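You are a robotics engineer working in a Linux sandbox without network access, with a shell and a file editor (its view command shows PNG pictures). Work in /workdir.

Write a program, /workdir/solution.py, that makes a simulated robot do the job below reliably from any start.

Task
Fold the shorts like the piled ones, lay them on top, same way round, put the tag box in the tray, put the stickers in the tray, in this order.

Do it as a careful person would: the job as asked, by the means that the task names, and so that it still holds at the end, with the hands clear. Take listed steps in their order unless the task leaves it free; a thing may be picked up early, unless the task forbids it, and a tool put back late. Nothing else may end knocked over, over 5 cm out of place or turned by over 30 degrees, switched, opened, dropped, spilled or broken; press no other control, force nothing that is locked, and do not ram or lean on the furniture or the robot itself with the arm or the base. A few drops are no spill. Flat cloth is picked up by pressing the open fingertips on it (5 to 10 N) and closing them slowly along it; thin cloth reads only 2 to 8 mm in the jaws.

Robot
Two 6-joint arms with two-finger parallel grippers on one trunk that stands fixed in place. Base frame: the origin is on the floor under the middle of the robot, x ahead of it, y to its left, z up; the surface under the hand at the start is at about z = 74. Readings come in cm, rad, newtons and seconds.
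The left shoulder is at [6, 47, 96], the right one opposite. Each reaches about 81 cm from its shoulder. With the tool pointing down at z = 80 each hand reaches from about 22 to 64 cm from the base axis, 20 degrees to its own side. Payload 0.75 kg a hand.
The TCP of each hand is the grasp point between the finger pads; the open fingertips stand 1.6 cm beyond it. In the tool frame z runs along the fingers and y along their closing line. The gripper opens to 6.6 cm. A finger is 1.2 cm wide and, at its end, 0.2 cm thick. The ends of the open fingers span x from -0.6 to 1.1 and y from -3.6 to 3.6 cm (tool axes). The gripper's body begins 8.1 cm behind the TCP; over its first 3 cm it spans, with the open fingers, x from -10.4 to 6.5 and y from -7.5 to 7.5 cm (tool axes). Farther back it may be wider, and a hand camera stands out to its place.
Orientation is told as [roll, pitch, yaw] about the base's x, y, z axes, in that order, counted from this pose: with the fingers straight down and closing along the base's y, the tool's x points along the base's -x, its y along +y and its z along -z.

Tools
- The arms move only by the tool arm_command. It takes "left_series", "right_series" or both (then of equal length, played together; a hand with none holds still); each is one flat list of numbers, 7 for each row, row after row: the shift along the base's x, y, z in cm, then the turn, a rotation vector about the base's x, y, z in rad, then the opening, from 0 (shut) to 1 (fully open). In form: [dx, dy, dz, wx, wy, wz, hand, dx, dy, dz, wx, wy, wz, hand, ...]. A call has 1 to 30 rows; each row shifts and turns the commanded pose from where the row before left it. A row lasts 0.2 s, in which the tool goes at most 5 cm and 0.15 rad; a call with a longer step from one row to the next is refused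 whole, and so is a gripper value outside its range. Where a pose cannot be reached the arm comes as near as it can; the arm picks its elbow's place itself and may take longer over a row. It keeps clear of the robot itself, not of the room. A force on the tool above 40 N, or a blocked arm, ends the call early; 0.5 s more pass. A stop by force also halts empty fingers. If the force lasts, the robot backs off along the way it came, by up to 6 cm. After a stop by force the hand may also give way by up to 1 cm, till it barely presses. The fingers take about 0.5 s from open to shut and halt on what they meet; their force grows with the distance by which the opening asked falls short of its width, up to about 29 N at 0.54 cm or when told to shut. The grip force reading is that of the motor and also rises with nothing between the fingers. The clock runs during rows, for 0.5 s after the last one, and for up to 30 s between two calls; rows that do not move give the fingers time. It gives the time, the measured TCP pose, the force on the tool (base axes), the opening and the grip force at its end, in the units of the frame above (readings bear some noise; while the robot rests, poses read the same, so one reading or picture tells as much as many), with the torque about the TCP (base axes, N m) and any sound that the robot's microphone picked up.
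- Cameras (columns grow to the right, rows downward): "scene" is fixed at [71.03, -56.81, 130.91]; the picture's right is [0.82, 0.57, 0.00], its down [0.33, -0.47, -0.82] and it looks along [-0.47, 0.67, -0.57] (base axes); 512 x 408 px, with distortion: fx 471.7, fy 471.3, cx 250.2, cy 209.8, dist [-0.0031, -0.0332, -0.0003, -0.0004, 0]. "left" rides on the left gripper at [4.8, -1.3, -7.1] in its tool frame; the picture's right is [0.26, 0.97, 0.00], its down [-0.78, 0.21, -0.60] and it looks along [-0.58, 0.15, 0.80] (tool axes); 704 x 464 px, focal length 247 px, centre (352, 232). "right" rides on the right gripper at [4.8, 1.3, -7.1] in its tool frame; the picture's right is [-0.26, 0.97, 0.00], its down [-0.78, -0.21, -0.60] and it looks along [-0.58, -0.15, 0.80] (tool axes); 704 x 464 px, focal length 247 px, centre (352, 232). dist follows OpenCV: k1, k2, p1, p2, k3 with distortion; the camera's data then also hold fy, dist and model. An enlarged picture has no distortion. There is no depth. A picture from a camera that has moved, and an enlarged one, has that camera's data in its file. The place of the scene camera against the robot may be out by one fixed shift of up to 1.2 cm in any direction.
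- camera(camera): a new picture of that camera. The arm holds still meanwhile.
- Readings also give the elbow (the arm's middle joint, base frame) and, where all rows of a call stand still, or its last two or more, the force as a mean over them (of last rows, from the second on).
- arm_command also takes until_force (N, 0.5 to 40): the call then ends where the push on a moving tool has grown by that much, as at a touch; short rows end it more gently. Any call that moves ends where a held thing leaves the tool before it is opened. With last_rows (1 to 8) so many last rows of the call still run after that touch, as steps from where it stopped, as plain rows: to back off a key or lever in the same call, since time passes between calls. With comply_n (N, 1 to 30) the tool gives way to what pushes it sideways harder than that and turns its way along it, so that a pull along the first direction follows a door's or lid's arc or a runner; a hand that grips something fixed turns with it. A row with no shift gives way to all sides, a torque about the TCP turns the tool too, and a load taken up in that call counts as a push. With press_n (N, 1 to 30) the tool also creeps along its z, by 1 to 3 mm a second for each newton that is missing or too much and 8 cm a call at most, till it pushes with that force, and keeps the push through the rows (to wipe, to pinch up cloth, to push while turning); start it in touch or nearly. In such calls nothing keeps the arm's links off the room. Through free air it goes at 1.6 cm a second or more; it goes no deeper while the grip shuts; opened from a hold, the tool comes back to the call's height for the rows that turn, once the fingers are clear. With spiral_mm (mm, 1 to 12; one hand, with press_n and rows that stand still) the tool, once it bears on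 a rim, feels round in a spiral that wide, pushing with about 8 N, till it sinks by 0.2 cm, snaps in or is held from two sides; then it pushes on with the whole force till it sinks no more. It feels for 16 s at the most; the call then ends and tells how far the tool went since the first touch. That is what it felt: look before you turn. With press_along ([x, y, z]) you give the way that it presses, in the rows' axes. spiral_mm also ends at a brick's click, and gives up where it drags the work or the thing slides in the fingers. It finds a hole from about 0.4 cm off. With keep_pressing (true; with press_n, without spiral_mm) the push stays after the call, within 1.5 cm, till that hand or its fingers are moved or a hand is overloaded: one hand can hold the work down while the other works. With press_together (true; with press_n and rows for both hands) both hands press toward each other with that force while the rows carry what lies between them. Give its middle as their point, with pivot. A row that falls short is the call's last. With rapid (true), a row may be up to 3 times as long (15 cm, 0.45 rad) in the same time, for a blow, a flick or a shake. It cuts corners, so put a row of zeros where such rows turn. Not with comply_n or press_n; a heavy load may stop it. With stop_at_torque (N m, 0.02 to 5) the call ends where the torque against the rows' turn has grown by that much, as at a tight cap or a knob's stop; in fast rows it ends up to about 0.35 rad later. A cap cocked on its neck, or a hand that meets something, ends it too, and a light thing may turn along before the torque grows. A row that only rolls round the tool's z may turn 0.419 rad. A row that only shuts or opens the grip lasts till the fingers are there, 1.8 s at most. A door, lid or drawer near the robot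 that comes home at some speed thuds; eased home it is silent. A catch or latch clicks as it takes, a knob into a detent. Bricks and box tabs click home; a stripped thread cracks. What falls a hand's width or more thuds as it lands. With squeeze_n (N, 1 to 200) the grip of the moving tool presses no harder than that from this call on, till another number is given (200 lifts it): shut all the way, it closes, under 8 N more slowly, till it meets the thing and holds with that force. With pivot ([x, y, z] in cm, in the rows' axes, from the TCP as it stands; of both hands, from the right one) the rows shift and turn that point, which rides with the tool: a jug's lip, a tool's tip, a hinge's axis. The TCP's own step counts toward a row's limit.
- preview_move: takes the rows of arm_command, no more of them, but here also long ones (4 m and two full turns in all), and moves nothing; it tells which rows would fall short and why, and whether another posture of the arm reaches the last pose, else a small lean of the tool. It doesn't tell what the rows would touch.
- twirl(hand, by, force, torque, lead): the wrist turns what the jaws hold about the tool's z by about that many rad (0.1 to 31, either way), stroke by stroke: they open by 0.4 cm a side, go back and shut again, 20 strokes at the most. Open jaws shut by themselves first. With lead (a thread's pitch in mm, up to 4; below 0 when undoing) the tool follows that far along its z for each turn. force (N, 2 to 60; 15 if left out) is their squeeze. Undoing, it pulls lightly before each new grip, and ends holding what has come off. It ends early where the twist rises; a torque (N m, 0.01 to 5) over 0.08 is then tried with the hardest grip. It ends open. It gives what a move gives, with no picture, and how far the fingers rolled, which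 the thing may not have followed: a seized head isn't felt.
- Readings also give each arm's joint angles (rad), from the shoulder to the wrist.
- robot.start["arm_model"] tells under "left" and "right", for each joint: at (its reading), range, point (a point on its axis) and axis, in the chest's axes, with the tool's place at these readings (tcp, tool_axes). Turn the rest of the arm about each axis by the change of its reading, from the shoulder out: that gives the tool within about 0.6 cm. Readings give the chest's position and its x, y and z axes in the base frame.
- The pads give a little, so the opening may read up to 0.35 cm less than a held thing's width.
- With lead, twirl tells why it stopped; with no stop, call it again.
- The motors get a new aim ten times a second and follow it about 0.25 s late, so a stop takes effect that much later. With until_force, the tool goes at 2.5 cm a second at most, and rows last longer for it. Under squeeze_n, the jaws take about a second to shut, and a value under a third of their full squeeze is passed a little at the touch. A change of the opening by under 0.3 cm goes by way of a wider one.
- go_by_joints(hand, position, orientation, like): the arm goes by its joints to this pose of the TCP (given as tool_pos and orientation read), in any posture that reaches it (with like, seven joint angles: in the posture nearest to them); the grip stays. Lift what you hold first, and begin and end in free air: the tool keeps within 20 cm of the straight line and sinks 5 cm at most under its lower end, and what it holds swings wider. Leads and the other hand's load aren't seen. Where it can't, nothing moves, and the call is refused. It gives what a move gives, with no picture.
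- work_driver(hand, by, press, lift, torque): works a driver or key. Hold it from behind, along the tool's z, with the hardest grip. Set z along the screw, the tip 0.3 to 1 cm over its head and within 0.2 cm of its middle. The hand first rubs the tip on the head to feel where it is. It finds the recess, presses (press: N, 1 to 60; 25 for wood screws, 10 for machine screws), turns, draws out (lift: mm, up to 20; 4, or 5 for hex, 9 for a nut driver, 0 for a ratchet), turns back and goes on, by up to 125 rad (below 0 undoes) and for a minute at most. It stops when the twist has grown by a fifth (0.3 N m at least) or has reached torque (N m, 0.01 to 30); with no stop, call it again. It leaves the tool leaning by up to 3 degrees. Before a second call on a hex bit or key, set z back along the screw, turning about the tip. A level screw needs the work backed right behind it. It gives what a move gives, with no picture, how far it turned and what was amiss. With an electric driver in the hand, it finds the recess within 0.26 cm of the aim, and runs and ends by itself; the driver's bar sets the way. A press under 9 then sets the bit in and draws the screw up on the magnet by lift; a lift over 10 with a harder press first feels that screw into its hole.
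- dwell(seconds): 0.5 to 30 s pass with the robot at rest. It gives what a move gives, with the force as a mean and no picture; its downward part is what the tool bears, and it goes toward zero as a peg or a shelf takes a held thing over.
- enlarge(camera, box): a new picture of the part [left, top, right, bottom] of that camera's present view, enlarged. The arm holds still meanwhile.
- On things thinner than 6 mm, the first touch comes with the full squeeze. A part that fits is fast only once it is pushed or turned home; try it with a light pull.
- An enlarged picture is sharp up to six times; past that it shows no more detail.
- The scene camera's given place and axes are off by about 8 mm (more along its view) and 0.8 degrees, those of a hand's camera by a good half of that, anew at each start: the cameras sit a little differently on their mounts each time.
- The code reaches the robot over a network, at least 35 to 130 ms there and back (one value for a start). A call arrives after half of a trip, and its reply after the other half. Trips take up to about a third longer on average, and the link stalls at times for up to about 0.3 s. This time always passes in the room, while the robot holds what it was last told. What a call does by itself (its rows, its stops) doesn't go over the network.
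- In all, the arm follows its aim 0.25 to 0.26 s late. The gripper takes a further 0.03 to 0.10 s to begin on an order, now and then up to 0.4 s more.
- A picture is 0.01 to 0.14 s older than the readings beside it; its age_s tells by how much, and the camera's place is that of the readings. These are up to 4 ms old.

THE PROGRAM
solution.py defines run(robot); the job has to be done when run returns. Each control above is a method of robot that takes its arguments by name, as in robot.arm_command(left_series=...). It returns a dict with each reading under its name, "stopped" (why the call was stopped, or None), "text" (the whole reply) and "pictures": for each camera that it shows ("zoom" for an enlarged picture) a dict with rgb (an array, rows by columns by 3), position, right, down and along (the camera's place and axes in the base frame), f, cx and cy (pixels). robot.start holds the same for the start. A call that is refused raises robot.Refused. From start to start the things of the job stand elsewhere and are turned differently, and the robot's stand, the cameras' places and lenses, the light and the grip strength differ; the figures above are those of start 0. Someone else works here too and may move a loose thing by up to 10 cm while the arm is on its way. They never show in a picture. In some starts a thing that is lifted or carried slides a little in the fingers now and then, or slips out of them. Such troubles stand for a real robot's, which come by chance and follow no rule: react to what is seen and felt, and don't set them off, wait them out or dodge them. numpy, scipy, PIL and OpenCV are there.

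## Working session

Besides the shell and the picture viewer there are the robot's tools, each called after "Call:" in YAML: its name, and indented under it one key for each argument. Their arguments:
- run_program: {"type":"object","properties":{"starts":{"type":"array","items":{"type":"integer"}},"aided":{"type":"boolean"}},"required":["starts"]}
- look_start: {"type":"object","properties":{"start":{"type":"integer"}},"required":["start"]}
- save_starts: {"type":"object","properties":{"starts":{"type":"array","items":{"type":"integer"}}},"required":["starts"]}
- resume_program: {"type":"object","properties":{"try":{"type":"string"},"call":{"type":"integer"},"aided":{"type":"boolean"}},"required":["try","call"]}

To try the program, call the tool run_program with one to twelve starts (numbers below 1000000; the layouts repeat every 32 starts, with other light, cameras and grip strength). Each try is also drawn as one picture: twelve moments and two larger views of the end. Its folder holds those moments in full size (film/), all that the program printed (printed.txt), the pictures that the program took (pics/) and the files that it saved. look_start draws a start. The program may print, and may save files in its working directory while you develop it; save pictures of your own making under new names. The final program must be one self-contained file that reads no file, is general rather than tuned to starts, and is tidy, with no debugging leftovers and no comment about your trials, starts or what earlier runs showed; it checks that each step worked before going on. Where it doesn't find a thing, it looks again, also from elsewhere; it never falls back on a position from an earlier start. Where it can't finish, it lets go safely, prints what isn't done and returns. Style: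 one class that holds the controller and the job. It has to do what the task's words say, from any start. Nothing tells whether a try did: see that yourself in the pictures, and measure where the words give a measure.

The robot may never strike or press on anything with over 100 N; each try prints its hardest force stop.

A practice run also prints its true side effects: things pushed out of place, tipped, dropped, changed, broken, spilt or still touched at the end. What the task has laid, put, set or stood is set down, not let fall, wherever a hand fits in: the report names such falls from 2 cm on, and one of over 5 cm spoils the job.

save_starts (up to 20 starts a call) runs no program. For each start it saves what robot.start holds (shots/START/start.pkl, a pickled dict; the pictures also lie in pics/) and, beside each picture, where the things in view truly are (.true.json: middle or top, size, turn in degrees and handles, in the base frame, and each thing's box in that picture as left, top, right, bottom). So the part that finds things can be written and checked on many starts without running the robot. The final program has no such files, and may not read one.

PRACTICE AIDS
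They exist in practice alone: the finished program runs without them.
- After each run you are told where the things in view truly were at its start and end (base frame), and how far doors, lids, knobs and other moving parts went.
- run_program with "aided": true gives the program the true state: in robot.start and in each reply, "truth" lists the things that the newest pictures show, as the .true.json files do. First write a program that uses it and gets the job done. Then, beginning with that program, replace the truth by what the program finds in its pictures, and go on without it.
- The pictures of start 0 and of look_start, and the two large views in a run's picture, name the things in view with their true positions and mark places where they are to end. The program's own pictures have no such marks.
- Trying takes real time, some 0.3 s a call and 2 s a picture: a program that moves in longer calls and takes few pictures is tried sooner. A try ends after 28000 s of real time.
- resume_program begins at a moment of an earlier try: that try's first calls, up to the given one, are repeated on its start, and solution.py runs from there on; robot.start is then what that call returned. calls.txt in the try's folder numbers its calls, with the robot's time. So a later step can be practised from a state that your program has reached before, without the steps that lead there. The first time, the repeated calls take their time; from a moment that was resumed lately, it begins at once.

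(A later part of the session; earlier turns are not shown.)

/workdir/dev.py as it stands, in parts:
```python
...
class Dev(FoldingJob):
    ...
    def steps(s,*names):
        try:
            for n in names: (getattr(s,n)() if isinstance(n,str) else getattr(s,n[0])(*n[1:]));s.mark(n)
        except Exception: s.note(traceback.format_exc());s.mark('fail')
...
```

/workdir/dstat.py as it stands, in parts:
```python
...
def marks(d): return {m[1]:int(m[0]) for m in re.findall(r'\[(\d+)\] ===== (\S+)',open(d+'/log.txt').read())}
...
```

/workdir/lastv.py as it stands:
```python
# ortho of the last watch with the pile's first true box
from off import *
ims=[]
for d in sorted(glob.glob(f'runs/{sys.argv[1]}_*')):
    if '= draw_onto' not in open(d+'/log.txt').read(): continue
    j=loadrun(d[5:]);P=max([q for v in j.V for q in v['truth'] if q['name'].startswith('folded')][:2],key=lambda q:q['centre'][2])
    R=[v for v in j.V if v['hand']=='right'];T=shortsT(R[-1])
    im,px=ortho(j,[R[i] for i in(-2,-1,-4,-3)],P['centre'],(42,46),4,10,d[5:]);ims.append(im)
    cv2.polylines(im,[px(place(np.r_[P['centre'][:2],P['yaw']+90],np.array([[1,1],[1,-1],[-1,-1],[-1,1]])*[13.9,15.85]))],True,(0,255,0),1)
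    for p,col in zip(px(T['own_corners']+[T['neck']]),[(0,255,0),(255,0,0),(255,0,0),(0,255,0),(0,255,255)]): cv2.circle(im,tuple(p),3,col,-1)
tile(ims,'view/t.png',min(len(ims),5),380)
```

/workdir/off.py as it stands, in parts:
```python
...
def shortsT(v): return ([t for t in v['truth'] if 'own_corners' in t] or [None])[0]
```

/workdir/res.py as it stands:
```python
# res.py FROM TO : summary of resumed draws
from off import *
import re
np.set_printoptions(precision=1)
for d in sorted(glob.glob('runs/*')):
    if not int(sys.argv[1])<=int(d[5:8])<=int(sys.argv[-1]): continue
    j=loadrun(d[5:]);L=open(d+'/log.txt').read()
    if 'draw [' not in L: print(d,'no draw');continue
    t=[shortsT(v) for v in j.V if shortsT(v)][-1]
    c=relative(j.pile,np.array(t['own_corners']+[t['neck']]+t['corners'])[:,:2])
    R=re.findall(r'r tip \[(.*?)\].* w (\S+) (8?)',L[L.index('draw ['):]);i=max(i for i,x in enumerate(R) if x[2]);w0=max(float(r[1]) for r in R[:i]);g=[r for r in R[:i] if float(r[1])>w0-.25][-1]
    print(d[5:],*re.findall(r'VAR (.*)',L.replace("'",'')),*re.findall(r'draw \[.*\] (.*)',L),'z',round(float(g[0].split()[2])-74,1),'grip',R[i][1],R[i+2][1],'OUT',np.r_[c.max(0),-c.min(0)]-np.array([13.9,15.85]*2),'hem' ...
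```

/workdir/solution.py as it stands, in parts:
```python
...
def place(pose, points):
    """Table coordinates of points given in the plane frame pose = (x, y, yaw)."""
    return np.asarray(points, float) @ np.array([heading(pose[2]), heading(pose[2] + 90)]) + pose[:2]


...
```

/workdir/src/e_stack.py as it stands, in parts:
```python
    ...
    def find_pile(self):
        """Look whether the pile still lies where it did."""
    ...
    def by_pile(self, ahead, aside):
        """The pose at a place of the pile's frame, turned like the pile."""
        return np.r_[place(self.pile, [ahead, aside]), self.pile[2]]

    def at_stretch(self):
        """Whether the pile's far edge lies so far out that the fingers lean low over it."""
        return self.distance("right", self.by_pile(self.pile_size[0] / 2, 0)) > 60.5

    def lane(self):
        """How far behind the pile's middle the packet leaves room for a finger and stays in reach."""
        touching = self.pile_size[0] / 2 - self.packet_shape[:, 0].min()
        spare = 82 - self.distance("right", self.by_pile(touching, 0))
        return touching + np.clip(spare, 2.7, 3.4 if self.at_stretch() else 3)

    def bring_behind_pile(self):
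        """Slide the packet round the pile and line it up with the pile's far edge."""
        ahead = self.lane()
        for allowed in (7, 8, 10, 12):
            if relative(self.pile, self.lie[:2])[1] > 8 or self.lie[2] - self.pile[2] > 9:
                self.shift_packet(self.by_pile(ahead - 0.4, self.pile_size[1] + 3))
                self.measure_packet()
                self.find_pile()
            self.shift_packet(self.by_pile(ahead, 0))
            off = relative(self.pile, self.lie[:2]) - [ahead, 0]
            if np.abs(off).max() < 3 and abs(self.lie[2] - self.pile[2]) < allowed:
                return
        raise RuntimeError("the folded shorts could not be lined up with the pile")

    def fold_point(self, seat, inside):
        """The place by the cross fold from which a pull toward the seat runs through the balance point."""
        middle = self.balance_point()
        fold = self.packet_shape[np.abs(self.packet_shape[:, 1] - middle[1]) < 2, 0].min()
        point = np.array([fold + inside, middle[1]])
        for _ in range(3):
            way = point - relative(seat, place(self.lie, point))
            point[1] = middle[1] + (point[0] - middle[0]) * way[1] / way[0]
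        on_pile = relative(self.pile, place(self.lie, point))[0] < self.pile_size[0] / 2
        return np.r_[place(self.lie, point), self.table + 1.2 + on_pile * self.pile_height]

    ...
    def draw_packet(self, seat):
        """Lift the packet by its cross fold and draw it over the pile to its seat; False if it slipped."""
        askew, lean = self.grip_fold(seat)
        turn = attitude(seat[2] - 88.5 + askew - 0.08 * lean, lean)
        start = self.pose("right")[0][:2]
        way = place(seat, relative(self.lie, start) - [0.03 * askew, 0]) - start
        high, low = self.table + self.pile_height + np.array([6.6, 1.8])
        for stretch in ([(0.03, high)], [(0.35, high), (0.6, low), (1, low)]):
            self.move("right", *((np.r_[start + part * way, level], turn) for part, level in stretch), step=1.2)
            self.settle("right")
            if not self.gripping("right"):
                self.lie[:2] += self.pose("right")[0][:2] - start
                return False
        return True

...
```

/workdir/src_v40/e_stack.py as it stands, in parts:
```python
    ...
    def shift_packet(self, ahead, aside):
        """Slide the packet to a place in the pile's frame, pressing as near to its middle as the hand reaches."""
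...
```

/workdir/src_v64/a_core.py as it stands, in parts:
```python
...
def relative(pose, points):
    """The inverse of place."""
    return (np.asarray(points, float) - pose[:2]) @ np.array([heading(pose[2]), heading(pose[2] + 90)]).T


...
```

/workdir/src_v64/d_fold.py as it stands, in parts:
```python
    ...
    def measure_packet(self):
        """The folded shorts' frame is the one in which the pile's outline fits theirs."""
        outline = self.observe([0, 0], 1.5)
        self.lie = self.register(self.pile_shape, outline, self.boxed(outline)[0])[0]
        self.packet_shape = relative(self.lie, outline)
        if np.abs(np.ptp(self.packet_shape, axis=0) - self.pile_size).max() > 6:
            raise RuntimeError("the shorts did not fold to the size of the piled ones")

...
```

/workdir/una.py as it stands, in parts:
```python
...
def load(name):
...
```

View /workdir/runs/065_start97/film.png

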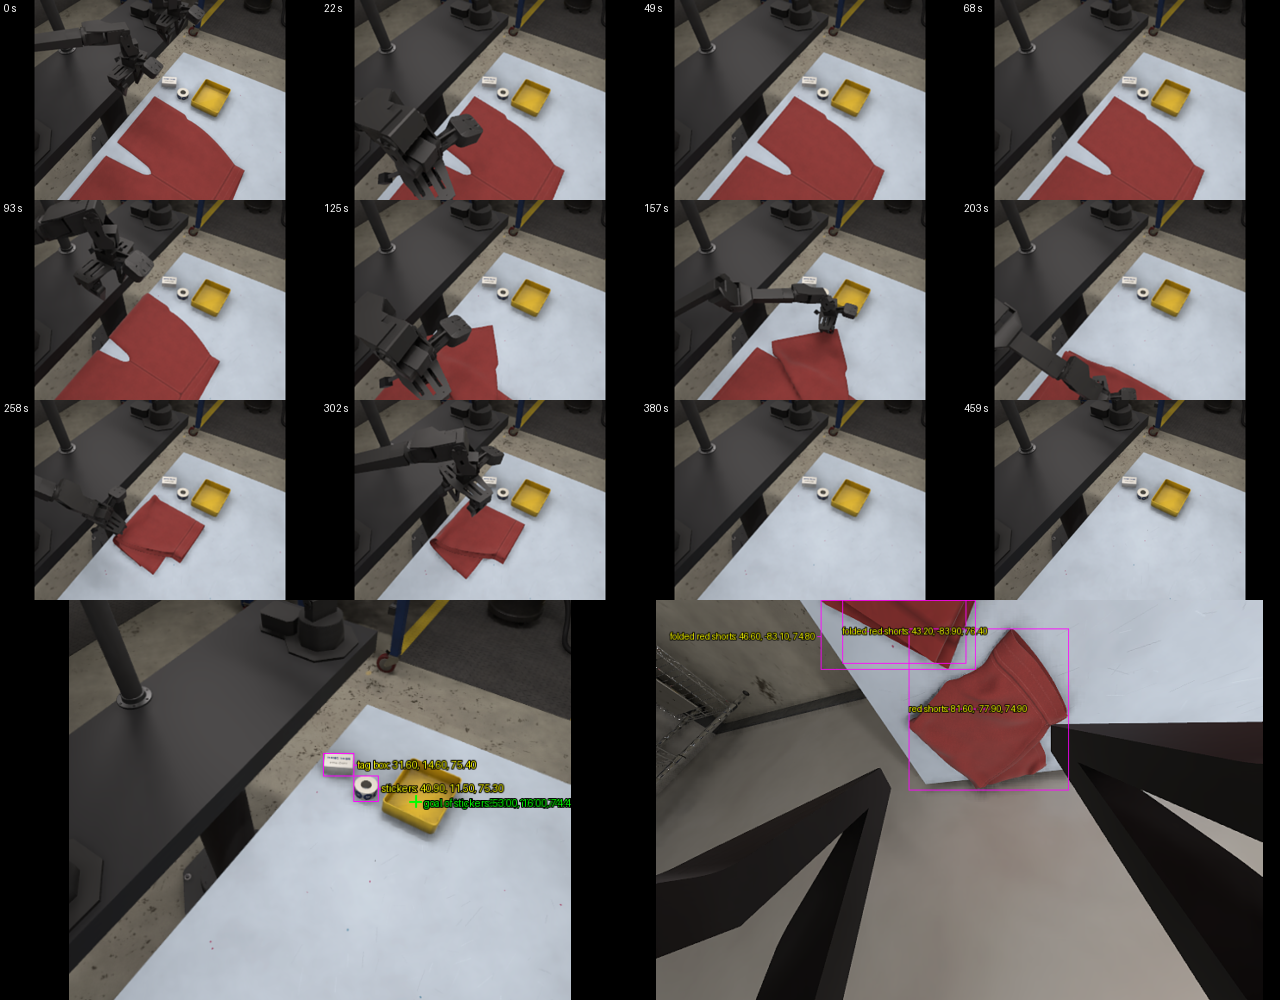

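```bash
cd /workdir && python3 - <<'E'
p='src/e_stack.py';s=open(p).read()
a=s.index('    def bring_behind_pile');b=s.index('    def fold_point')
s=s[:a]+'''    def bring_behind_pile(self):
        """Slide the packet round the pile and line it up with the pile's far edge."""
        ahead = self.lane()
        self.shift_packet(self.by_pile(ahead - (0.8 if self.at_stretch() else 0.4), self.pile_size[1] + 3))
        self.measure_packet()
        self.find_pile()
        ahead = self.lane()
        for allowed in (7, 9, 12):
            self.shift_packet(self.by_pile(ahead, 0))
            off, turned = relative(self.pile, self.lie[:2]) - [ahead, 0], abs(self.lie[2] - self.pile[2])
            if np.abs(off).max() < 3 and turned < allowed:
                return
            if turned > 25:
                break
        raise RuntimeError("the folded shorts could not be lined up with the pile")

'''+s[b:]
open(p,'w').write(s)
E
cat > x8.py <<'E'
def run(robot):
    j,k=resumed(robot)
    j.steps('bring_behind_pile','draw_onto_pile','show')
E
python3 mk3.py x8.py 064 square_packet
```

```text
064_start1 198; 064_start121 193; 064_start25 197; 064_start33 196; 064_start49 193; 064_start57 195; 064_start58 159; 064_start65 227; 064_start79 207; 064_start89 194; 064_start93 214; 064_start97 198; undefined: set() 1002152
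```

Call:
resume_program:
  try: "064_start97"
  call: 198
  aided: true

```text
start 97: the program ran to its end; ended at 440 s after 85 calls; force stops 0; side effects: none; picture: runs/066_start97/film.png
truly, at the start (base frame, cm): red shorts middle [53.8, -28.0, 74.3], its own corners (two of the hem, then the upper outer ends) [[30.0, 3.7, 74.6], [30.0, -59.7, 74.6], [78.0, -47.8, 74.7], [77.9, -8.5, 75.1]], the middle of its top edge [78.0, -28.0, 74.2], 100% lying open; tag box middle [31.6, 14.6, 75.4], turned 27.0 degrees; order tray top [53.0, 16.0, 74.4], turned -90.0 degrees; stickers middle [40.9, 11.5, 75.3], turned 91.0 degrees; tray middle [53.0, 16.0, 76.0], turned -90.0 degrees
truly, at the end (base frame, cm): red shorts middle [52.5, -77.4, 78.0], its own corners (two of the hem, then the upper outer ends) [[55.4, -93.7, 77.3], [59.7, -94.2, 74.3], [67.8, -83.9, 74.6], [66.3, -83.0, 78.6]], the middle of its top edge [67.9, -64.9, 76.4], 32% lying open; tag box middle [31.6, 14.6, 75.4], turned 27.0 degrees; order tray top [53.0, 16.0, 74.4], turned -90.0 degrees; stickers middle [40.9, 11.5, 75.3], turned 91.0 degrees
```

```bash
cd /workdir; cut -c1-200 runs/066_start97/log.txt | grep -v "^\[[0-9]*\]   \. [rl] tip.*w [06]\.[0-9]*  $" | head -50; python3 res.py 66 66; python3 lastv.py 066
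```

```text
[203]   . r tip [ 38.7 -11.9  76. ] goal [ 38.7 -12.1  76. ] F [-3.0, -5.1, 12.2] w 6.59 8.57 
[204]   . r tip [ 38.8 -11.9  76. ] goal [ 38.7 -12.1  76. ] F [-3.4, -4.9, 11.1] w 6.59 8.57 
[206]   . r tip [ 76.9 -42.4  75.7] goal [ 76.7 -44.4  75.7] F [-10.6, 2.3, 10.2] w 6.59 8.57 
[207]   . r tip [ 77.6 -43.6  75.7] goal [ 77.4 -46.2  75.7] F [-10.2, 3.3, 10.7] w 6.57 8.57 
[208]   . r tip [ 77.7 -44.   75.7] goal [ 77.3 -46.7  75.7] F [-2.5, 2.3, 9.8] w 6.57 8.57 
[212] T [[82.2, -62.3, 74.1], [88.3, -62.3, 74.2], [96.2, -49.8, 74.5], [95.8, -48.0, 76.2]] [94.8, -30.0, 74.4] 78.0
[218] shift [ 81.3 -45.8  -1. ] got [-0.4 -0.3  0.9]
[226] packet [ 80.8 -46.2   0.1] [29.8 31.2]
[234] pile again [ 51.3 -77.9  -1. ]
[239]   . r tip [ 72.4 -41.8  75.8] goal [ 71.5 -41.4  75.8] F [-7.9, -0.8, 13.5] w 6.59 12 
[240]   . r tip [ 72.5 -41.8  75.8] goal [ 71.5 -41.4  75.8] F [-7.8, -0.9, 14.4] w 6.59 12 
[241]   . r tip [ 73.6 -71.5  75.6] goal [ 71.2 -73.1  75.6] F [-6.7, 6.4, 13.0] w 6.55 12 
[242]   . r tip [ 73.5 -73.8  75.6] goal [ 71.  -75.4  75.6] F [-6.4, 5.9, 13.3] w 6.55 12 
[246] T [[84.9, -93.7, 74.1], [90.9, -93.3, 74.2], [98.0, -80.4, 74.5], [97.5, -78.6, 76.2]] [95.1, -60.8, 74.4] 77.9
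[252] shift [ 81.6 -78.5  -1. ] got [0.3 1.  5.7]
[252] ===== bring_behind_pile 384.8
[252] draw [-12.6   1.7] -61.28 43
[253]   . r tip [ 70.4 -78.6  76.5] goal [ 69.4 -78.3  77.2] F [-8.9, 2.7, 13.2] w 5.27  
[254]   . r tip [ 69.8 -78.3  76.2] goal [ 69.4 -78.3  77.2] F [12.9, -5.1, 3.5] w 5.23  
[255]   . r tip [ 69.3 -78.1  76.1] goal [ 69.4 -78.3  77.2] F [9.7, -4.2, 1.2] w 5.23  
[256]   . r tip [ 69.1 -78.   76.2] goal [ 69.4 -78.3  77.2] F [7.9, -3.2, -0.7] w 5.25  
[257]   . r tip [ 69.4 -78.1  76.1] goal [ 69.4 -78.3  76.1] F [-8.4, 3.8, 9.4] w 5.27 8 
[258]   . r tip [ 69.6 -78.4  75.2] goal [ 69.4 -78.3  75.2] F [-5.2, 2.6, 10.2] w 0.48 8 
[267]   . r tip [ 38.6 -77.9  79.3] goal [ 38.9 -77.6  79. ] F [0.7, -0.9, 2.5] w 3.36  
[268]   . r tip [ 35.  -77.6  78.6] goal [ 35.4 -77.5  79.3] F [3.9, -3.1, -5.3] w 3.34  
[269]   . r tip [ 34.9 -77.6  78.8] goal [ 35.4 -77.5  79.3] F [3.9, -3.0, -4.3] w 5.25  
[270]   . r tip [ 33.7 -75.8  87.8] goal [ 34.5 -75.8  88.6] F [-0.8, -0.9, -3.2] w 5.25  
[272] T [[55.4, -93.7, 77.3], [59.7, -94.2, 74.3], [67.8, -83.9, 74.6], [66.3, -83.0, 78.6]] [67.9, -64.9, 76.4] 81.1
[278] stack [2.  0.2 0.9 1.1]
[278] ===== draw_onto_pile 429.4
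[282] T [[55.4, -93.7, 77.3], [59.7, -94.2, 74.3], [67.8, -83.9, 74.6], [66.3, -83.0, 78.6]] [67.9, -64.9, 76.4] 81.1
[283] ===== show 439.7
066_start97 -61.28 43 z 2.1 grip 0.48 0.34 OUT [ 2.7 -1.9 -2.3  0.3] hem [  4.4 -15.7] [  8.7 -16.1] h 3.9 0.32 
```

View /workdir/view/t.png

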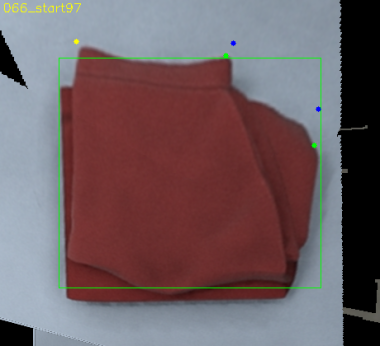

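```bash
cd /workdir && sed -n '/draw \[/,/stack/p' runs/066_start97/log.txt | cut -c1-150; cat gap.py dstat.py lastv.py; python3 -c "
import pickle;P=pickle.load(open('piles.pkl','rb'));print(P[1])"
```

```text
[252] draw [-12.6   1.7] -61.28 43
[253]   . r tip [ 70.4 -78.6  76.5] goal [ 69.4 -78.3  77.2] F [-8.9, 2.7, 13.2] w 5.27  
[254]   . r tip [ 69.8 -78.3  76.2] goal [ 69.4 -78.3  77.2] F [12.9, -5.1, 3.5] w 5.23  
[255]   . r tip [ 69.3 -78.1  76.1] goal [ 69.4 -78.3  77.2] F [9.7, -4.2, 1.2] w 5.23  
[256]   . r tip [ 69.1 -78.   76.2] goal [ 69.4 -78.3  77.2] F [7.9, -3.2, -0.7] w 5.25  
[257]   . r tip [ 69.4 -78.1  76.1] goal [ 69.4 -78.3  76.1] F [-8.4, 3.8, 9.4] w 5.27 8 
[258]   . r tip [ 69.6 -78.4  75.2] goal [ 69.4 -78.3  75.2] F [-5.2, 2.6, 10.2] w 0.48 8 
[259]   . r tip [ 69.7 -78.4  75.2] goal [ 69.4 -78.3  75.2] F [-4.1, 3.0, 9.8] w 0.48  
[260]   . r tip [ 67.8 -78.2  79.9] goal [ 68.7 -78.4  83.8] F [0.0, 0.5, -4.2] w 0.34  
[261]   . r tip [ 68.8 -78.5  82.9] goal [ 68.7 -78.4  83.8] F [-2.8, 0.4, -0.1] w 0.23  
[262]   . r tip [ 68.6 -78.4  82.3] goal [ 68.7 -78.4  83.8] F [16.1, -5.5, -5.2] w 0.23  
[263]   . r tip [ 68.7 -78.3  83.4] goal [ 68.7 -78.4  83.8] F [14.1, -5.9, -4.6] w 0.23  
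[264]   . r tip [ 39.5 -77.5  81.1] goal [ 38.9 -77.6  79. ] F [7.6, -3.1, -5.6] w 0.23  
[265]   . r tip [ 39.5 -77.6  80.4] goal [ 38.9 -77.6  79. ] F [2.0, -0.5, 2.1] w 0.23  
[266]   . r tip [ 39.  -77.5  79.3] goal [ 38.9 -77.6  79. ] F [1.0, 1.2, 3.3] w 0.23  
[267]   . r tip [ 38.6 -77.9  79.3] goal [ 38.9 -77.6  79. ] F [0.7, -0.9, 2.5] w 3.36  
[268]   . r tip [ 35.  -77.6  78.6] goal [ 35.4 -77.5  79.3] F [3.9, -3.1, -5.3] w 3.34  
[269]   . r tip [ 34.9 -77.6  78.8] goal [ 35.4 -77.5  79.3] F [3.9, -3.0, -4.3] w 5.25  
[270]   . r tip [ 33.7 -75.8  87.8] goal [ 34.5 -75.8  88.6] F [-0.8, -0.9, -3.2] w 5.25  
[271]   . r tip [ 50.1 -67.1 107.4] goal [ 50.6 -66.7 107.9] F [-7.8, 3.3, -3.7] w 0.0  
[272] T [[55.4, -93.7, 77.3], [59.7, -94.2, 74.3], [67.8, -83.9, 74.6], [66.3, -83.0, 78.6]] [67.9, -64.9, 76.4] 81.1
[273]   . r tip [ 50.2 -67.  107.5] goal [ 50.6 -66.7 107.9] F [-3.2, 1.3, -1.2] w 6.57  
[275]   . r tip [ 38.3 -75.6 112.7] goal [ 38.2 -75.  114. ] F [1.9, -1.2, -3.9] w 0.0  
[277]   . r tip [ 38.2 -75.5 112.9] goal [ 38.2 -75.  114. ] F [1.7, -1.7, -1.6] w 6.57  
[278] stack [2.  0.2 0.9 1.1]
exec(open('dstat.py').read().split('for d in sorted')[0])
A_=lambda s:np.array(s.split(),float)
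rows=[]
for d in sorted(sum([glob.glob(f'runs/{r}*') for r in sys.argv[1:]],[])):
    if 'draw_onto_pile' not in marks(d): continue
    j=loadrun(d[5:],marks(d)['bring_behind_pile']);L=open(d+'/log.txt').read()
    y,l=map(float,re.search(r'draw \[.*\] (\S+) (\S+)',L).groups());L=L[L.index('draw ['):]
    R=[(A_(m[0]),A_(m[1]),float(m[2]),m[3]) for m in re.findall(r'r tip \[(.*?)\] goal \[(.*?)\].* w (\S+) (8?)',L)]
    i=max(i for i,r in enumerate(R) if r[3]);g=[r for r in R[:i] if r[2]>R[0][2]-.3][-1]
    P=relative(j.pile,place(j.lie,j.packet_shape));t=relative(j.pile,g[0][:2]);f=relative(j.pile,g[0][:2]+2.95*heading(y-90))
    edge=j.pile_shape[np.abs(j.pile_shape[:,1]-t[1])<2,0].max();fold=P[np.abs(P[:,1]-t[1])<2,0].min()
    rows.append([int(d[5:8]),int(d[14:]),y+90-j.lie[2],l,fold-edge,f[0]-edge,fold-f[0],g[0][2]-j.table,R[i][0][2]-j.table,R[i][2]*10,R[i+2][2]*10])
X=np.array(rows);print('run k q lean gap finger-pile fold-finger zopen zshut grip lifted')
for r in X[np.argsort(X[:,5])]:
    if r[3]>=30: print(' '.join(f'{v:.0f}' if i<4 else f'{v:.1f}' for i,v in enumerate(r)))
n=X[X[:,3]<30];print(n.mean(0),n.std(0),n.min(0),n.max(0),sep='\n')
# dstat.py BASE RUN... : rigid fit of the drawn packet against its wanted seat
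from off import *
import re
np.set_printoptions(precision=1)
def marks(d): return {m[1]:int(m[0]) for m in re.findall(r'\[(\d+)\] ===== (\S+)',open(d+'/log.txt').read())}
def pts(d,step,fr):
    t=[shortsT(v) for v in pickle.load(open(d+'/views.pkl','rb')) if v['n']<=marks(d)[step] and shortsT(v)][-1]
    c=relative(fr,np.array(t['own_corners']+[t['neck']]+t['corners'])[:,:2])
    return np.array([c[1],c[2],c[4],farthest(c,heading(135)),farthest(c,heading(-135))])
for d in sorted(sum([glob.glob(f'runs/{r}*') for r in sys.argv[2:]],[])):
    if 'draw_onto_pile' not in marks(d): continue
    b0=d if 'bring_behind_pile' in marks(d) else 'runs/'+sys.argv[1]+d[8:]
    j=loadrun(b0[5:],marks(b0)['bring_behind_pile']);L=open(d+'/log.txt').read()
    a=pts(b0,'bring_behind_pile',j.lie);b=pts(d,'draw_onto_pile',j.pile);A=a-a.mean(0);B=b-b.mean(0)
    yaw=np.degrees(np.arctan2((A[:,0]*B[:,1]-A[:,1]*B[:,0]).sum(),(A*B).sum()))
    print(d[5:],re.findall(r'draw (\[.*)',L),'shift',(b-a).mean(0),'yaw',round(yaw,1),'size',np.ptp(a,axis=0),'->',np.ptp(b,axis=0))
# ortho of the last watch with the pile's first true box
from off import *
ims=[]
for d in sorted(glob.glob(f'runs/{sys.argv[1]}_*')):
    if '= draw_onto' not in open(d+'/log.txt').read(): continue
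    j=loadrun(d[5:]);P=max([q for v in j.V for q in v['truth'] if q['name'].startswith('folded')][:2],key=lambda q:q['centre'][2])
    R=[v for v in j.V if v['hand']=='right'];T=shortsT(R[-1])
    im,px=ortho(j,[R[i] for i in(-2,-1,-4,-3)],P['centre'],(42,46),4,10,d[5:]);ims.append(im)
    cv2.polylines(im,[px(place(np.r_[P['centre'][:2],P['yaw']+90],np.array([[1,1],[1,-1],[-1,-1],[-1,1]])*[13.9,15.85]))],True,(0,255,0),1)
    for p,col in zip(px(T['own_corners']+[T['neck']]),[(0,255,0),(255,0,0),(255,0,0),(0,255,0),(0,255,255)]): cv2.circle(im,tuple(p),3,col,-1)
tile(ims,'view/t.png',min(len(ims),5),380)
({'name': 'folded red shorts', 'centre': [52.1, -78.7, 76.4], 'size': [31.7, 27.8, 1.6], 'yaw': -90.0, 'tilt': 0, 'foot_top_z': [75.6, 77.2]}, {'name': 'folded red shorts', 'centre': [51.3, -80.0, 74.8], 'size': [31.7, 27.8, 1.6], 'yaw': -93.0, 'tilt': 0, 'foot_top_z': [73.7, 75.8]}, {'name': 'red shorts', 'centre': [53.8, -28.0, 74.3], 'corners': [[77.9, -8.5, 75.1], [30.0, 3.7, 74.6], [30.0, -59.7, 74.6], [78.0, -47.8, 74.7]], 'top_z': 75.8, 'own_corners': [[30.0, 3.7, 74.6], [30.0, -59.7, 74.6], [78.0, -47.8, 74.7], [77.9, -8.5, 75.1]], 'lies_open': 1.0, 'neck': [78.0, -28.0, 74.2]})
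```

```bash
cd /workdir && cat rep.py | head -30; cat > seat.py <<'E'
exec(open('dstat.py').read().split('for d in sorted')[0])
PILES=pickle.load(open('piles.pkl','rb'))
rows=[]
for d in sorted(sum([glob.glob(f'runs/{r}*') for r in sys.argv[1:]],[])):
    m=marks(d)
    if 'draw_onto_pile' not in m or 'bring_behind_pile' not in m: continue
    S=pickle.load(open(f"{d}/state{m['bring_behind_pile']}.pkl",'rb'));L=open(d+'/log.txt').read();k=int(d[14:])
    y,l=map(float,re.search(r'draw \[.*\] (\S+) (\S+)',L).groups())
    V=pickle.load(open(d+'/views.pkl','rb'));t=[shortsT(v) for v in V if shortsT(v)][-1]
    P=PILES[k%32][0];fr=np.r_[P['centre'][:2],P['yaw']+90]
    c=relative(fr,np.array(t['own_corners']+[t['neck']]+t['corners'])[:,:2]);o=np.r_[c.max(0),-c.min(0)]-np.array([13.9,15.85]*2)
    s=S['packet_shape'];pm=relative(fr,S['pile'][:2])
    rows.append([int(d[5:8]),k,y+90-S['lie'][2],l,s[:,0].max(),-s[:,0].min(),s[:,1].max(),-s[:,1].min(),*pm,*S['pile_size']/2,*o])
X=np.array(rows);np.save('seat.npy',X)
print('run k askew lean | xmax xmin ymax ymin | pile off x y half x y | far left near right')
for r in X[np.argsort(X[:,3])]: print(' '.join(f'{v:3.0f}' if i<4 else f'{v:5.1f}' for i,v in enumerate(r)))
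E
python3 seat.py 045 060 064 066
```

```text
# rep.py RUN : truth measures per stage
from off import *
import re
np.set_printoptions(precision=1)
f=lambda a:re.sub(r' +',' ',str(np.array(a))).replace('[ ','[')
for d in sorted(glob.glob(f'runs/{sys.argv[1]}_*')):
    j=loadrun(d[5:]);L=open(d+'/log.txt').read();M={m[1]:int(m[0]) for m in re.findall(r'\[(\d+)\] ===== (\S+)',L)}
    T=lambda n:[shortsT(v) for v in j.V if v['n']<=M[n] and shortsT(v)][-1]
    o=[d[9:],str(j.P).replace("'",'').replace(' ','')]
    if 'fold_leg' in M:
        t=T('fold_leg');C=np.array(t['own_corners']);fr=np.r_[0,0,bearing(C[2]-C[1])-13.9];c=relative(fr,C[:,:2])
        o+=['A',f([*(c[0]-c[1]),C[0,2]-74]),'B',f([*(c[3]-c[2]),C[3,2]-74]),'top',f(t['top_z']-74)[:3]]
    if 'tuck_legs' in M:
        p=re.findall(r'packet \[.*\] (\[.*\])',L);o+=['pk',p[0]]
    if 'draw_onto_pile' in M:
        t=T('draw_onto_pile');P=max([q for v in j.V for q in v['truth'] if q['name'].startswith('folded')],key=lambda q:q['centre'][2]);fr=np.r_[P['centre'][:2],P['yaw']+90]
        c=relative(fr,np.array(t['own_corners']+[t['neck']]+t['corners'])[:,:2])
        o+=['\n    hem',f(c[0]),f(c[1]),'waist',f(c[2]),f(c[3]),'neck',f(c[4]),'fold',f(farthest(c,heading(135))),f(farthest(c,heading(-135))),'OUT far/left/near/right',f(np.r_[c.max(0),-c.min(0)]-np.array([13.9,15.85]*2)),'h',round(t['top_z']-77.2,1),t['lies_open']]
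    print(*o)
    for l in L.split('\n'):
        if 'STOP' in l or 'Error' in l or 'Refused' in l: print('    !',l[:150])
run k askew lean | xmax xmin ymax ymin | pile off x y half x y | far left near right
 45  35   0   0  14.1  13.7  15.4  16.3   0.2   0.9  13.5  14.8  -0.3  -0.2  -0.5  -0.6
 45  39  -0   0  14.0  13.7  15.4  15.9  -1.0   0.5  13.5  14.7  -0.5  -0.2  -0.4  -0.4
 45  45   0   0  13.6  13.9  15.6  15.8  -1.0   0.4  13.5  14.9   0.0   0.4   0.2  -0.2
 45  43   0   0  13.9  13.6  15.4  16.5  -0.2   0.7  13.5  14.8  -0.2   0.1  -1.1  -0.7
 45  50   0   0  14.6  13.9  15.9  15.7  -0.1   0.9  13.6  15.0   0.1  -0.3   0.8  -1.2
 45  38  -0   6  13.8  13.9  15.5  16.1  -1.2   0.2  13.5  14.9   0.0  -0.9   0.5   0.3
 45  54  -0  10  14.2  13.9  15.7  15.6  -0.3   0.6  13.6  15.0   0.8  -0.2   0.1  -0.7
 45  63  -0  11  14.5  14.0  16.0  16.2   0.0   1.2  13.6  14.9   0.7  -0.7  -1.5  -1.0
 64  93   9  25  14.5  13.8  15.8  16.2  -0.3   0.5  13.5  14.9  -1.2   0.1   1.0  -0.5
 60  61   9  26  14.4  13.8  16.0  15.2  -0.2   0.7  13.5  14.9   0.5   0.1  -0.2   0.3
 64  25  17  30  13.8  13.6  15.5  15.8  -0.8   0.6  13.4  14.9   1.2   0.7  -0.2  -1.4
 64  79  -0  32  14.1  13.7  15.5  16.0  -0.7   0.5  13.5  15.0  -1.0  -0.0   0.5  -1.1
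 64  57  17  33  14.0  13.8  15.6  15.7  -0.7   0.3  13.4  14.9   1.6  -0.5  -2.5  -1.1
 64  89  17  33  14.0  13.7  15.4  15.5  -0.8   0.5  13.4  14.9   1.6   0.1  -1.9  -1.5
 60 122  15  35  14.0  13.7  15.6  16.1  -0.4   0.7  13.5  15.0  -2.1   0.4   1.8  -0.8
 60  81   8  35  13.9  13.9  15.5  15.7  -0.8   0.3  13.5  15.0  -2.5  -0.9   1.6  -1.1
 64  58  11  35  14.3  13.8  15.6  15.7  -0.5   0.6  13.4  14.8   1.0  -0.8   0.7  -0.8
 60  89  21  35  15.9  13.6  15.5  15.7  -0.7   0.5  13.4  14.9  -0.9  -0.2   2.0  -0.5
 60  57  22  35  13.8  13.4  15.4  15.4  -0.7   0.5  13.4  14.9  -2.3  -0.6   0.8  -0.1
 64 121  17  36  13.6  13.6  16.0  15.6  -0.7   0.6  13.4  14.9   0.6   0.2  -1.2  -0.2
 60 121  22  36  14.0  13.5  15.4  16.2  -1.0   0.5  13.4  14.9  -0.3  -0.8  -1.3  -0.9
 64  49   4  36  13.6  13.7  15.3  15.9  -0.9   0.3  13.5  15.0  -0.2   0.4  -0.5  -1.8
 64  33  32  37  14.5  13.5  15.6  15.8  -0.9   0.7  13.4  14.8   1.0  -0.6   0.3   0.2
 60  47  -0  37  13.9  13.5  15.2  16.0  -0.6   1.1  13.4  14.8  -1.6  -0.2   0.5  -1.0
 64   1  30  39  14.7  13.5  15.1  16.1  -0.9   0.8  13.4  14.9   0.8  -0.9  -0.5  -0.6
 60  25  17  40  13.6  13.5  15.7  16.2  -0.7   0.5  13.4  14.9   0.1  -0.9   1.0   1.1
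 45 122  26  42  14.4  14.2  15.5  15.8  -0.4   0.6  13.5  14.9  -1.1   0.6   1.0  -2.8
 45  49  14  42  13.8  13.6  15.3  15.9  -0.8   0.5  13.5  14.9   2.9   0.8  -0.3  -1.2
 64  65  33  42  14.3  13.5  15.6  15.3  -0.7   0.8  13.5  14.9   2.8  -0.9  -1.1   0.5
 66  97  24  43  15.5  14.2  15.8  15.5  -0.8   0.8  13.4  14.8   1.9  -0.9  -1.2  -0.3
 60   1  33  44  14.4  13.4  15.2  16.0  -0.8   0.7  13.4  14.8   1.2   1.3  -1.0  -2.1
 45  57  24  46  14.1  13.8  15.7  16.2  -0.8   0.3  13.4  15.0  -1.3   1.0  -0.4  -1.1
```

```bash
cd /workdir && python3 - <<'E'
p='src/e_stack.py';s=open(p).read()
s=s.replace('''        way = place(seat, relative(self.lie, start) - [0.03 * askew, 0]) - start
''','''        slack = np.clip(0.15 * (askew - 10), 0, 1.3)
        way = place(seat, relative(self.lie, start) - [slack, 0]) - start
''')
s=s.replace('''        """Lift the packet by its cross fold and draw it over the pile to its seat; False if it slipped."""
''','''        """Lift the packet by its cross fold and draw it over the pile to its seat; False if it slipped.

        A fold that is pinched askew pays out some cloth, so the hand goes that much farther.
        """
''')
open(p,'w').write(s)
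E
cat src/*.py > solution.py; awk 'length>120' solution.py; python3 -m py_compile solution.py && cp solution.py final_067.py; grep -n "self\.P\b\|truth\|open(" solution.py
```

```text
(no output)
```

Call:
run_program:
  starts: [128,129,130,131,132,133,134,135,136,137,138,139]

```text
start 128: the program ran to its end; ended at 531 s after 345 calls; force stops 0; side effects: none; picture: runs/067_start128/film.png
truly, at the start (base frame, cm): red shorts middle [48.8, -23.0, 74.3], its own corners (two of the hem, then the upper outer ends) [[25.0, 8.7, 74.6], [25.0, -54.7, 74.6], [73.0, -42.8, 74.7], [72.9, -3.5, 75.1]], the middle of its top edge [73.0, -23.0, 74.2], 100% lying open; tag box middle [33.8, 28.2, 75.4], turned 61.0 degrees; order tray top [48.0, 21.0, 74.4], turned -90.0 degrees; stickers middle [29.5, 12.9, 75.3], turned 176.0 degrees; tray middle [48.0, 21.0, 76.0], turned -90.0 degrees
truly, at the end (base frame, cm): red shorts middle [41.7, -70.9, 78.1], its own corners (two of the hem, then the upper outer ends) [[47.2, -88.0, 76.6], [48.1, -89.1, 78.0], [56.5, -78.2, 77.6], [54.9, -77.1, 79.2]], the middle of its top edge [57.5, -58.6, 78.3], 31% lying open; tag box middle [48.0, 18.3, 75.8], turned 2.0 degrees; order tray top [48.0, 21.0, 74.4], turned -90.0 degrees; stickers middle [47.9, 24.9, 75.7], turned 88.0 degrees; tray middle [48.0, 21.0, 76.0], turned -90.0 degrees

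start 129: the program ran to its end; ended at 490 s after 320 calls; force stops 0; side effects: none; picture: runs/067_start129/film.png
truly, at the start (base frame, cm): red shorts middle [53.8, -28.0, 74.3], its own corners (two of the hem, then the upper outer ends) [[30.0, 3.7, 74.6], [30.0, -59.7, 74.6], [78.0, -47.8, 74.7], [77.9, -8.5, 75.1]], the middle of its top edge [78.0, -28.0, 74.2], 100% lying open; tag box middle [31.6, 14.6, 75.4], turned 27.0 degrees; order tray top [53.0, 16.0, 74.4], turned -90.0 degrees; stickers middle [40.9, 11.5, 75.3], turned 91.0 degrees; tray middle [53.0, 16.0, 76.0], turned -90.0 degrees
truly, at the end (base frame, cm): red shorts middle [54.0, -79.7, 77.8], its own corners (two of the hem, then the upper outer ends) [[53.4, -94.8, 76.6], [64.5, -96.3, 74.5], [72.5, -84.0, 74.3], [63.5, -89.7, 78.8]], the middle of its top edge [70.1, -71.9, 78.5], 34% lying open; tag box middle [31.6, 14.6, 75.4], turned 27.0 degrees; order tray top [53.0, 16.0, 74.4], turned -90.0 degrees; stickers middle [40.9, 11.5, 75.3], turned 91.0 degrees; folded red shorts middle [51.5, -78.3, 76.4], turned -88.0 degrees; folded red shorts middle [50.9, -79.7, 74.8], turned -90.0 degrees
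Stopped: the shorts do not lie flush with the pile. Not done: lay them on the pile, put the tag box in the tray, put the stickers in the tray.

start 130: the program ran to its end; ended at 525 s after 341 calls; force stops 0; side effects: none; picture: runs/067_start130/film.png
truly, at the start (base frame, cm): red shorts middle [53.8, -18.0, 74.3], its own corners (two of the hem, then the upper outer ends) [[30.0, 13.7, 74.6], [30.0, -49.7, 74.6], [78.0, -37.8, 74.7], [77.9, 1.5, 75.1]], the middle of its top edge [78.0, -18.0, 74.2], 100% lying open; tag box middle [37.5, 40.2, 75.4], turned -27.0 degrees; order tray top [53.0, 26.0, 74.4], turned -90.0 degrees; stickers middle [34.8, 24.2, 75.3], turned 170.0 degrees; tray middle [53.0, 26.0, 76.0], turned -90.0 degrees
truly, at the end (base frame, cm): red shorts middle [42.3, -65.0, 78.1], its own corners (two of the hem, then the upper outer ends) [[48.5, -81.7, 77.3], [49.6, -81.9, 78.9], [57.6, -70.7, 77.5], [55.7, -72.0, 78.6]], the middle of its top edge [57.7, -53.0, 79.0], 31% lying open; tag box middle [53.0, 23.4, 75.8], turned 0.0 degrees; order tray top [53.0, 26.0, 74.4], turned -90.0 degrees; stickers middle [52.8, 29.6, 75.7], turned 76.0 degrees; tray middle [53.0, 26.0, 76.0], turned -90.0 degrees; folded red shorts middle [43.9, -67.0, 76.4], turned -90.0 degrees

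start 131: the program ran to its end; ended at 548 s after 344 calls; force stops 0; side effects: none; picture: runs/067_start131/film.png
truly, at the start (base frame, cm): red shorts middle [48.8, -23.0, 74.3], its own corners (two of the hem, then the upper outer ends) [[25.0, 8.7, 74.6], [25.0, -54.7, 74.6], [73.0, -42.8, 74.7], [72.9, -3.5, 75.1]], the middle of its top edge [73.0, -23.0, 74.2], 100% lying open; tag box middle [27.0, 23.7, 75.4], turned -5.0 degrees; order tray top [48.0, 21.0, 74.4], turned -90.0 degrees; stickers middle [26.7, 16.0, 75.3], turned -93.0 degrees; tray middle [48.0, 21.0, 76.0], turned -90.0 degrees
truly, at the end (base frame, cm): red shorts middle [39.9, -70.3, 78.1], its own corners (two of the hem, then the upper outer ends) [[46.0, -87.2, 77.0], [46.9, -88.0, 78.3], [54.9, -77.0, 77.5], [53.3, -76.4, 79.0]], the middle of its top edge [55.5, -57.6, 78.3], 31% lying open; tag box middle [47.7, 18.3, 75.8], turned 0.0 degrees; order tray top [48.0, 21.0, 74.4], turned -90.0 degrees; stickers middle [47.7, 24.9, 75.7], turned 177.0 degrees; tray middle [48.0, 21.0, 76.0], turned -90.0 degrees

start 132: the program ran to its end; ended at 483 s after 328 calls; force stops 0; side effects: none; picture: runs/067_start132/film.png
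truly, at the start (base frame, cm): red shorts middle [48.8, -23.0, 74.3], its own corners (two of the hem, then the upper outer ends) [[25.0, 8.7, 74.6], [25.0, -54.7, 74.6], [73.0, -42.8, 74.7], [72.9, -3.5, 75.1]], the middle of its top edge [73.0, -23.0, 74.2], 100% lying open; tag box middle [35.8, 30.0, 75.4], turned 65.0 degrees; order tray top [48.0, 21.0, 74.4], turned -90.0 degrees; stickers middle [33.1, 20.3, 75.3], turned -77.0 degrees; tray middle [48.0, 21.0, 76.0], turned -90.0 degrees
truly, at the end (base frame, cm): red shorts middle [43.4, -71.1, 78.1], its own corners (two of the hem, then the upper outer ends) [[50.1, -86.8, 77.3], [50.6, -89.6, 77.0], [57.7, -78.2, 77.7], [55.9, -77.4, 79.9]], the middle of its top edge [58.6, -59.0, 78.5], 31% lying open; tag box middle [47.8, 18.5, 75.8], turned 1.0 degrees; order tray top [48.0, 21.0, 74.4], turned -90.0 degrees; stickers middle [47.9, 25.0, 75.7], turned -166.0 degrees; tray middle [48.0, 21.0, 76.0], turned -90.0 degrees

start 133: the program ran to its end; ended at 501 s after 344 calls; force stops 0; side effects: none; picture: runs/067_start133/film.png
truly, at the start (base frame, cm): red shorts middle [48.8, -23.0, 74.3], its own corners (two of the hem, then the upper outer ends) [[25.0, 8.7, 74.6], [25.0, -54.7, 74.6], [73.0, -42.8, 74.7], [72.9, -3.5, 75.1]], the middle of its top edge [73.0, -23.0, 74.2], 100% lying open; tag box middle [28.6, 15.2, 75.4], turned -117.0 degrees; order tray top [48.0, 21.0, 74.4], turned -90.0 degrees; stickers middle [33.8, 27.6, 75.3], turned -163.0 degrees; tray middle [48.0, 21.0, 76.0], turned -90.0 degrees
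truly, at the end (base frame, cm): red shorts middle [41.5, -71.1, 78.1], its own corners (two of the hem, then the upper outer ends) [[49.0, -87.0, 76.8], [49.4, -89.1, 77.1], [55.9, -78.3, 77.6], [53.6, -77.0, 79.1]], the middle of its top edge [56.4, -58.7, 78.4], 31% lying open; tag box middle [47.8, 18.1, 75.8], turned 179.0 degrees; order tray top [48.0, 21.0, 74.4], turned -90.0 degrees; stickers middle [48.2, 24.9, 75.7], turned 107.0 degrees; tray middle [48.0, 21.0, 76.0], turned -90.0 degrees

start 134: the program ran to its end; ended at 527 s after 341 calls; force stops 0; side effects: none; picture: runs/067_start134/film.png
truly, at the start (base frame, cm): red shorts middle [48.8, -28.0, 74.3], its own corners (two of the hem, then the upper outer ends) [[25.0, 3.7, 74.6], [25.0, -59.7, 74.6], [73.0, -47.8, 74.7], [72.9, -8.5, 75.1]], the middle of its top edge [73.0, -28.0, 74.2], 100% lying open; tag box middle [28.0, 17.7, 75.4], turned -173.0 degrees; order tray top [48.0, 16.0, 74.4], turned -90.0 degrees; stickers middle [27.2, 8.2, 75.3], turned 4.0 degrees; tray middle [48.0, 16.0, 76.0], turned -90.0 degrees
truly, at the end (base frame, cm): red shorts middle [39.2, -77.8, 78.1], its own corners (two of the hem, then the upper outer ends) [[45.4, -93.0, 77.8], [47.8, -95.7, 76.9], [54.4, -84.4, 77.9], [51.9, -83.1, 79.3]], the middle of its top edge [54.3, -64.8, 78.0], 32% lying open; tag box middle [47.7, 13.3, 75.8], turned 178.0 degrees; order tray top [48.0, 16.0, 74.4], turned -90.0 degrees; stickers middle [47.6, 19.6, 75.7], turned -85.0 degrees

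start 135: the program ran to its end; ended at 535 s after 355 calls; force stops 0; side effects: none; picture: runs/067_start135/film.png
truly, at the start (base frame, cm): red shorts middle [48.8, -23.0, 74.3], its own corners (two of the hem, then the upper outer ends) [[25.0, 8.7, 74.6], [25.0, -54.7, 74.6], [73.0, -42.8, 74.7], [72.9, -3.5, 75.1]], the middle of its top edge [73.0, -23.0, 74.2], 100% lying open; tag box middle [32.1, 35.7, 75.4], turned -62.0 degrees; order tray top [48.0, 21.0, 74.4], turned -90.0 degrees; stickers middle [34.9, 18.6, 75.3], turned 98.0 degrees; tray middle [48.0, 21.0, 76.0], turned -90.0 degrees
truly, at the end (base frame, cm): red shorts middle [39.8, -71.7, 78.1], its own corners (two of the hem, then the upper outer ends) [[45.6, -86.6, 77.4], [48.5, -88.7, 77.8], [56.4, -75.9, 77.7], [54.4, -75.8, 78.8]], the middle of its top edge [54.0, -56.8, 78.5], 32% lying open; tag box middle [48.0, 18.3, 75.8], turned 0.0 degrees; order tray top [48.0, 21.0, 74.4], turned -90.0 degrees; stickers middle [48.0, 24.8, 75.7], turned 8.0 degrees; tray middle [48.0, 21.0, 76.0], turned -90.0 degrees

start 136: the program ran to its end; ended at 440 s after 301 calls; force stops 0; side effects: none; picture: runs/067_start136/film.png
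truly, at the start (base frame, cm): red shorts middle [43.8, -33.0, 74.3], its own corners (two of the hem, then the upper outer ends) [[20.0, -1.3, 74.6], [20.0, -64.7, 74.6], [68.0, -52.8, 74.7], [67.9, -13.5, 75.1]], the middle of its top edge [68.0, -33.0, 74.2], 100% lying open; tag box middle [28.0, 23.1, 75.4], turned 15.0 degrees; order tray top [43.0, 11.0, 74.4], turned -90.0 degrees; stickers middle [24.3, 9.8, 75.3], turned -157.0 degrees; tray middle [43.0, 11.0, 76.0], turned -90.0 degrees
truly, at the end (base frame, cm): red shorts middle [33.5, -80.6, 78.1], its own corners (two of the hem, then the upper outer ends) [[42.3, -98.1, 76.9], [43.0, -96.3, 78.1], [47.8, -85.0, 77.6], [45.6, -87.9, 79.2]], the middle of its top edge [47.2, -69.2, 79.8], 30% lying open; tag box middle [43.0, 8.3, 75.8], turned -2.0 degrees; order tray top [43.0, 11.0, 74.4], turned -90.0 degrees; stickers middle [43.0, 14.8, 75.7], turned 112.0 degrees

start 137: the program ran to its end; ended at 522 s after 351 calls; force stops 0; side effects: none; picture: runs/067_start137/film.png
truly, at the start (base frame, cm): red shorts middle [48.8, -18.0, 74.3], its own corners (two of the hem, then the upper outer ends) [[25.0, 13.7, 74.6], [25.0, -49.7, 74.6], [73.0, -37.8, 74.7], [72.9, 1.5, 75.1]], the middle of its top edge [73.0, -18.0, 74.2], 100% lying open; tag box middle [35.6, 18.3, 75.4], turned -152.0 degrees; order tray top [48.0, 26.0, 74.4], turned -90.0 degrees; stickers middle [25.6, 19.9, 75.3], turned -118.0 degrees; tray middle [48.0, 26.0, 76.0], turned -90.0 degrees
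truly, at the end (base frame, cm): red shorts middle [43.4, -65.0, 78.1], its own corners (two of the hem, then the upper outer ends) [[50.4, -82.0, 77.3], [50.2, -82.4, 79.3], [58.2, -70.1, 77.5], [56.1, -72.7, 78.3]], the middle of its top edge [58.2, -53.2, 79.1], 30% lying open; tag box middle [47.5, 23.2, 75.8], turned -180.0 degrees; order tray top [48.0, 26.0, 74.4], turned -90.0 degrees; stickers middle [47.8, 29.8, 75.7], turned 152.0 degrees; tray middle [48.0, 26.0, 76.0], turned -90.0 degrees; folded red shorts middle [43.8, -67.5, 76.4], turned -91.0 degrees

start 138: the program ran to its end; ended at 526 s after 337 calls; force stops 0; side effects: none; picture: runs/067_start138/film.png
truly, at the start (base frame, cm): red shorts middle [48.8, -33.0, 74.3], its own corners (two of the hem, then the upper outer ends) [[25.0, -1.3, 74.6], [25.0, -64.7, 74.6], [73.0, -52.8, 74.7], [72.9, -13.5, 75.1]], the middle of its top edge [73.0, -33.0, 74.2], 100% lying open; tag box middle [39.6, 23.3, 75.4], turned 172.0 degrees; order tray top [48.0, 11.0, 74.4], turned -90.0 degrees; stickers middle [35.1, 5.8, 75.3], turned 36.0 degrees; tray middle [48.0, 11.0, 76.0], turned -90.0 degrees
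truly, at the end (base frame, cm): red shorts middle [40.8, -81.4, 78.1], its own corners (two of the hem, then the upper outer ends) [[47.8, -98.9, 77.2], [49.5, -98.0, 77.9], [57.0, -85.0, 77.6], [54.8, -87.3, 78.3]], the middle of its top edge [55.0, -67.8, 79.5], 31% lying open; tag box middle [48.0, 8.3, 75.8], turned -180.0 degrees; order tray top [48.0, 11.0, 74.4], turned -90.0 degrees; stickers middle [47.9, 14.7, 75.7], turned -53.0 degrees

start 139: the program ran to its end; ended at 523 s after 341 calls; force stops 0; side effects: none; picture: runs/067_start139/film.png
truly, at the start (base frame, cm): red shorts middle [48.8, -23.0, 74.3], its own corners (two of the hem, then the upper outer ends) [[25.0, 8.7, 74.6], [25.0, -54.7, 74.6], [73.0, -42.8, 74.7], [72.9, -3.5, 75.1]], the middle of its top edge [73.0, -23.0, 74.2], 100% lying open; tag box middle [35.8, 35.1, 75.4], turned 178.0 degrees; order tray top [48.0, 21.0, 74.4], turned -90.0 degrees; stickers middle [32.1, 22.2, 75.3], turned -131.0 degrees; tray middle [48.0, 21.0, 76.0], turned -90.0 degrees
truly, at the end (base frame, cm): red shorts middle [37.5, -72.7, 78.1], its own corners (two of the hem, then the upper outer ends) [[41.5, -87.9, 77.6], [45.1, -90.2, 77.0], [52.0, -79.8, 77.7], [50.4, -78.9, 79.2]], the middle of its top edge [53.4, -60.4, 78.2], 31% lying open; tag box middle [47.7, 18.2, 75.8], turned -178.0 degrees; order tray top [48.0, 21.0, 74.4], turned -90.0 degrees; stickers middle [47.7, 24.7, 75.7], turned 139.0 degrees; tray middle [48.0, 21.0, 76.0], turned -90.0 degrees
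```

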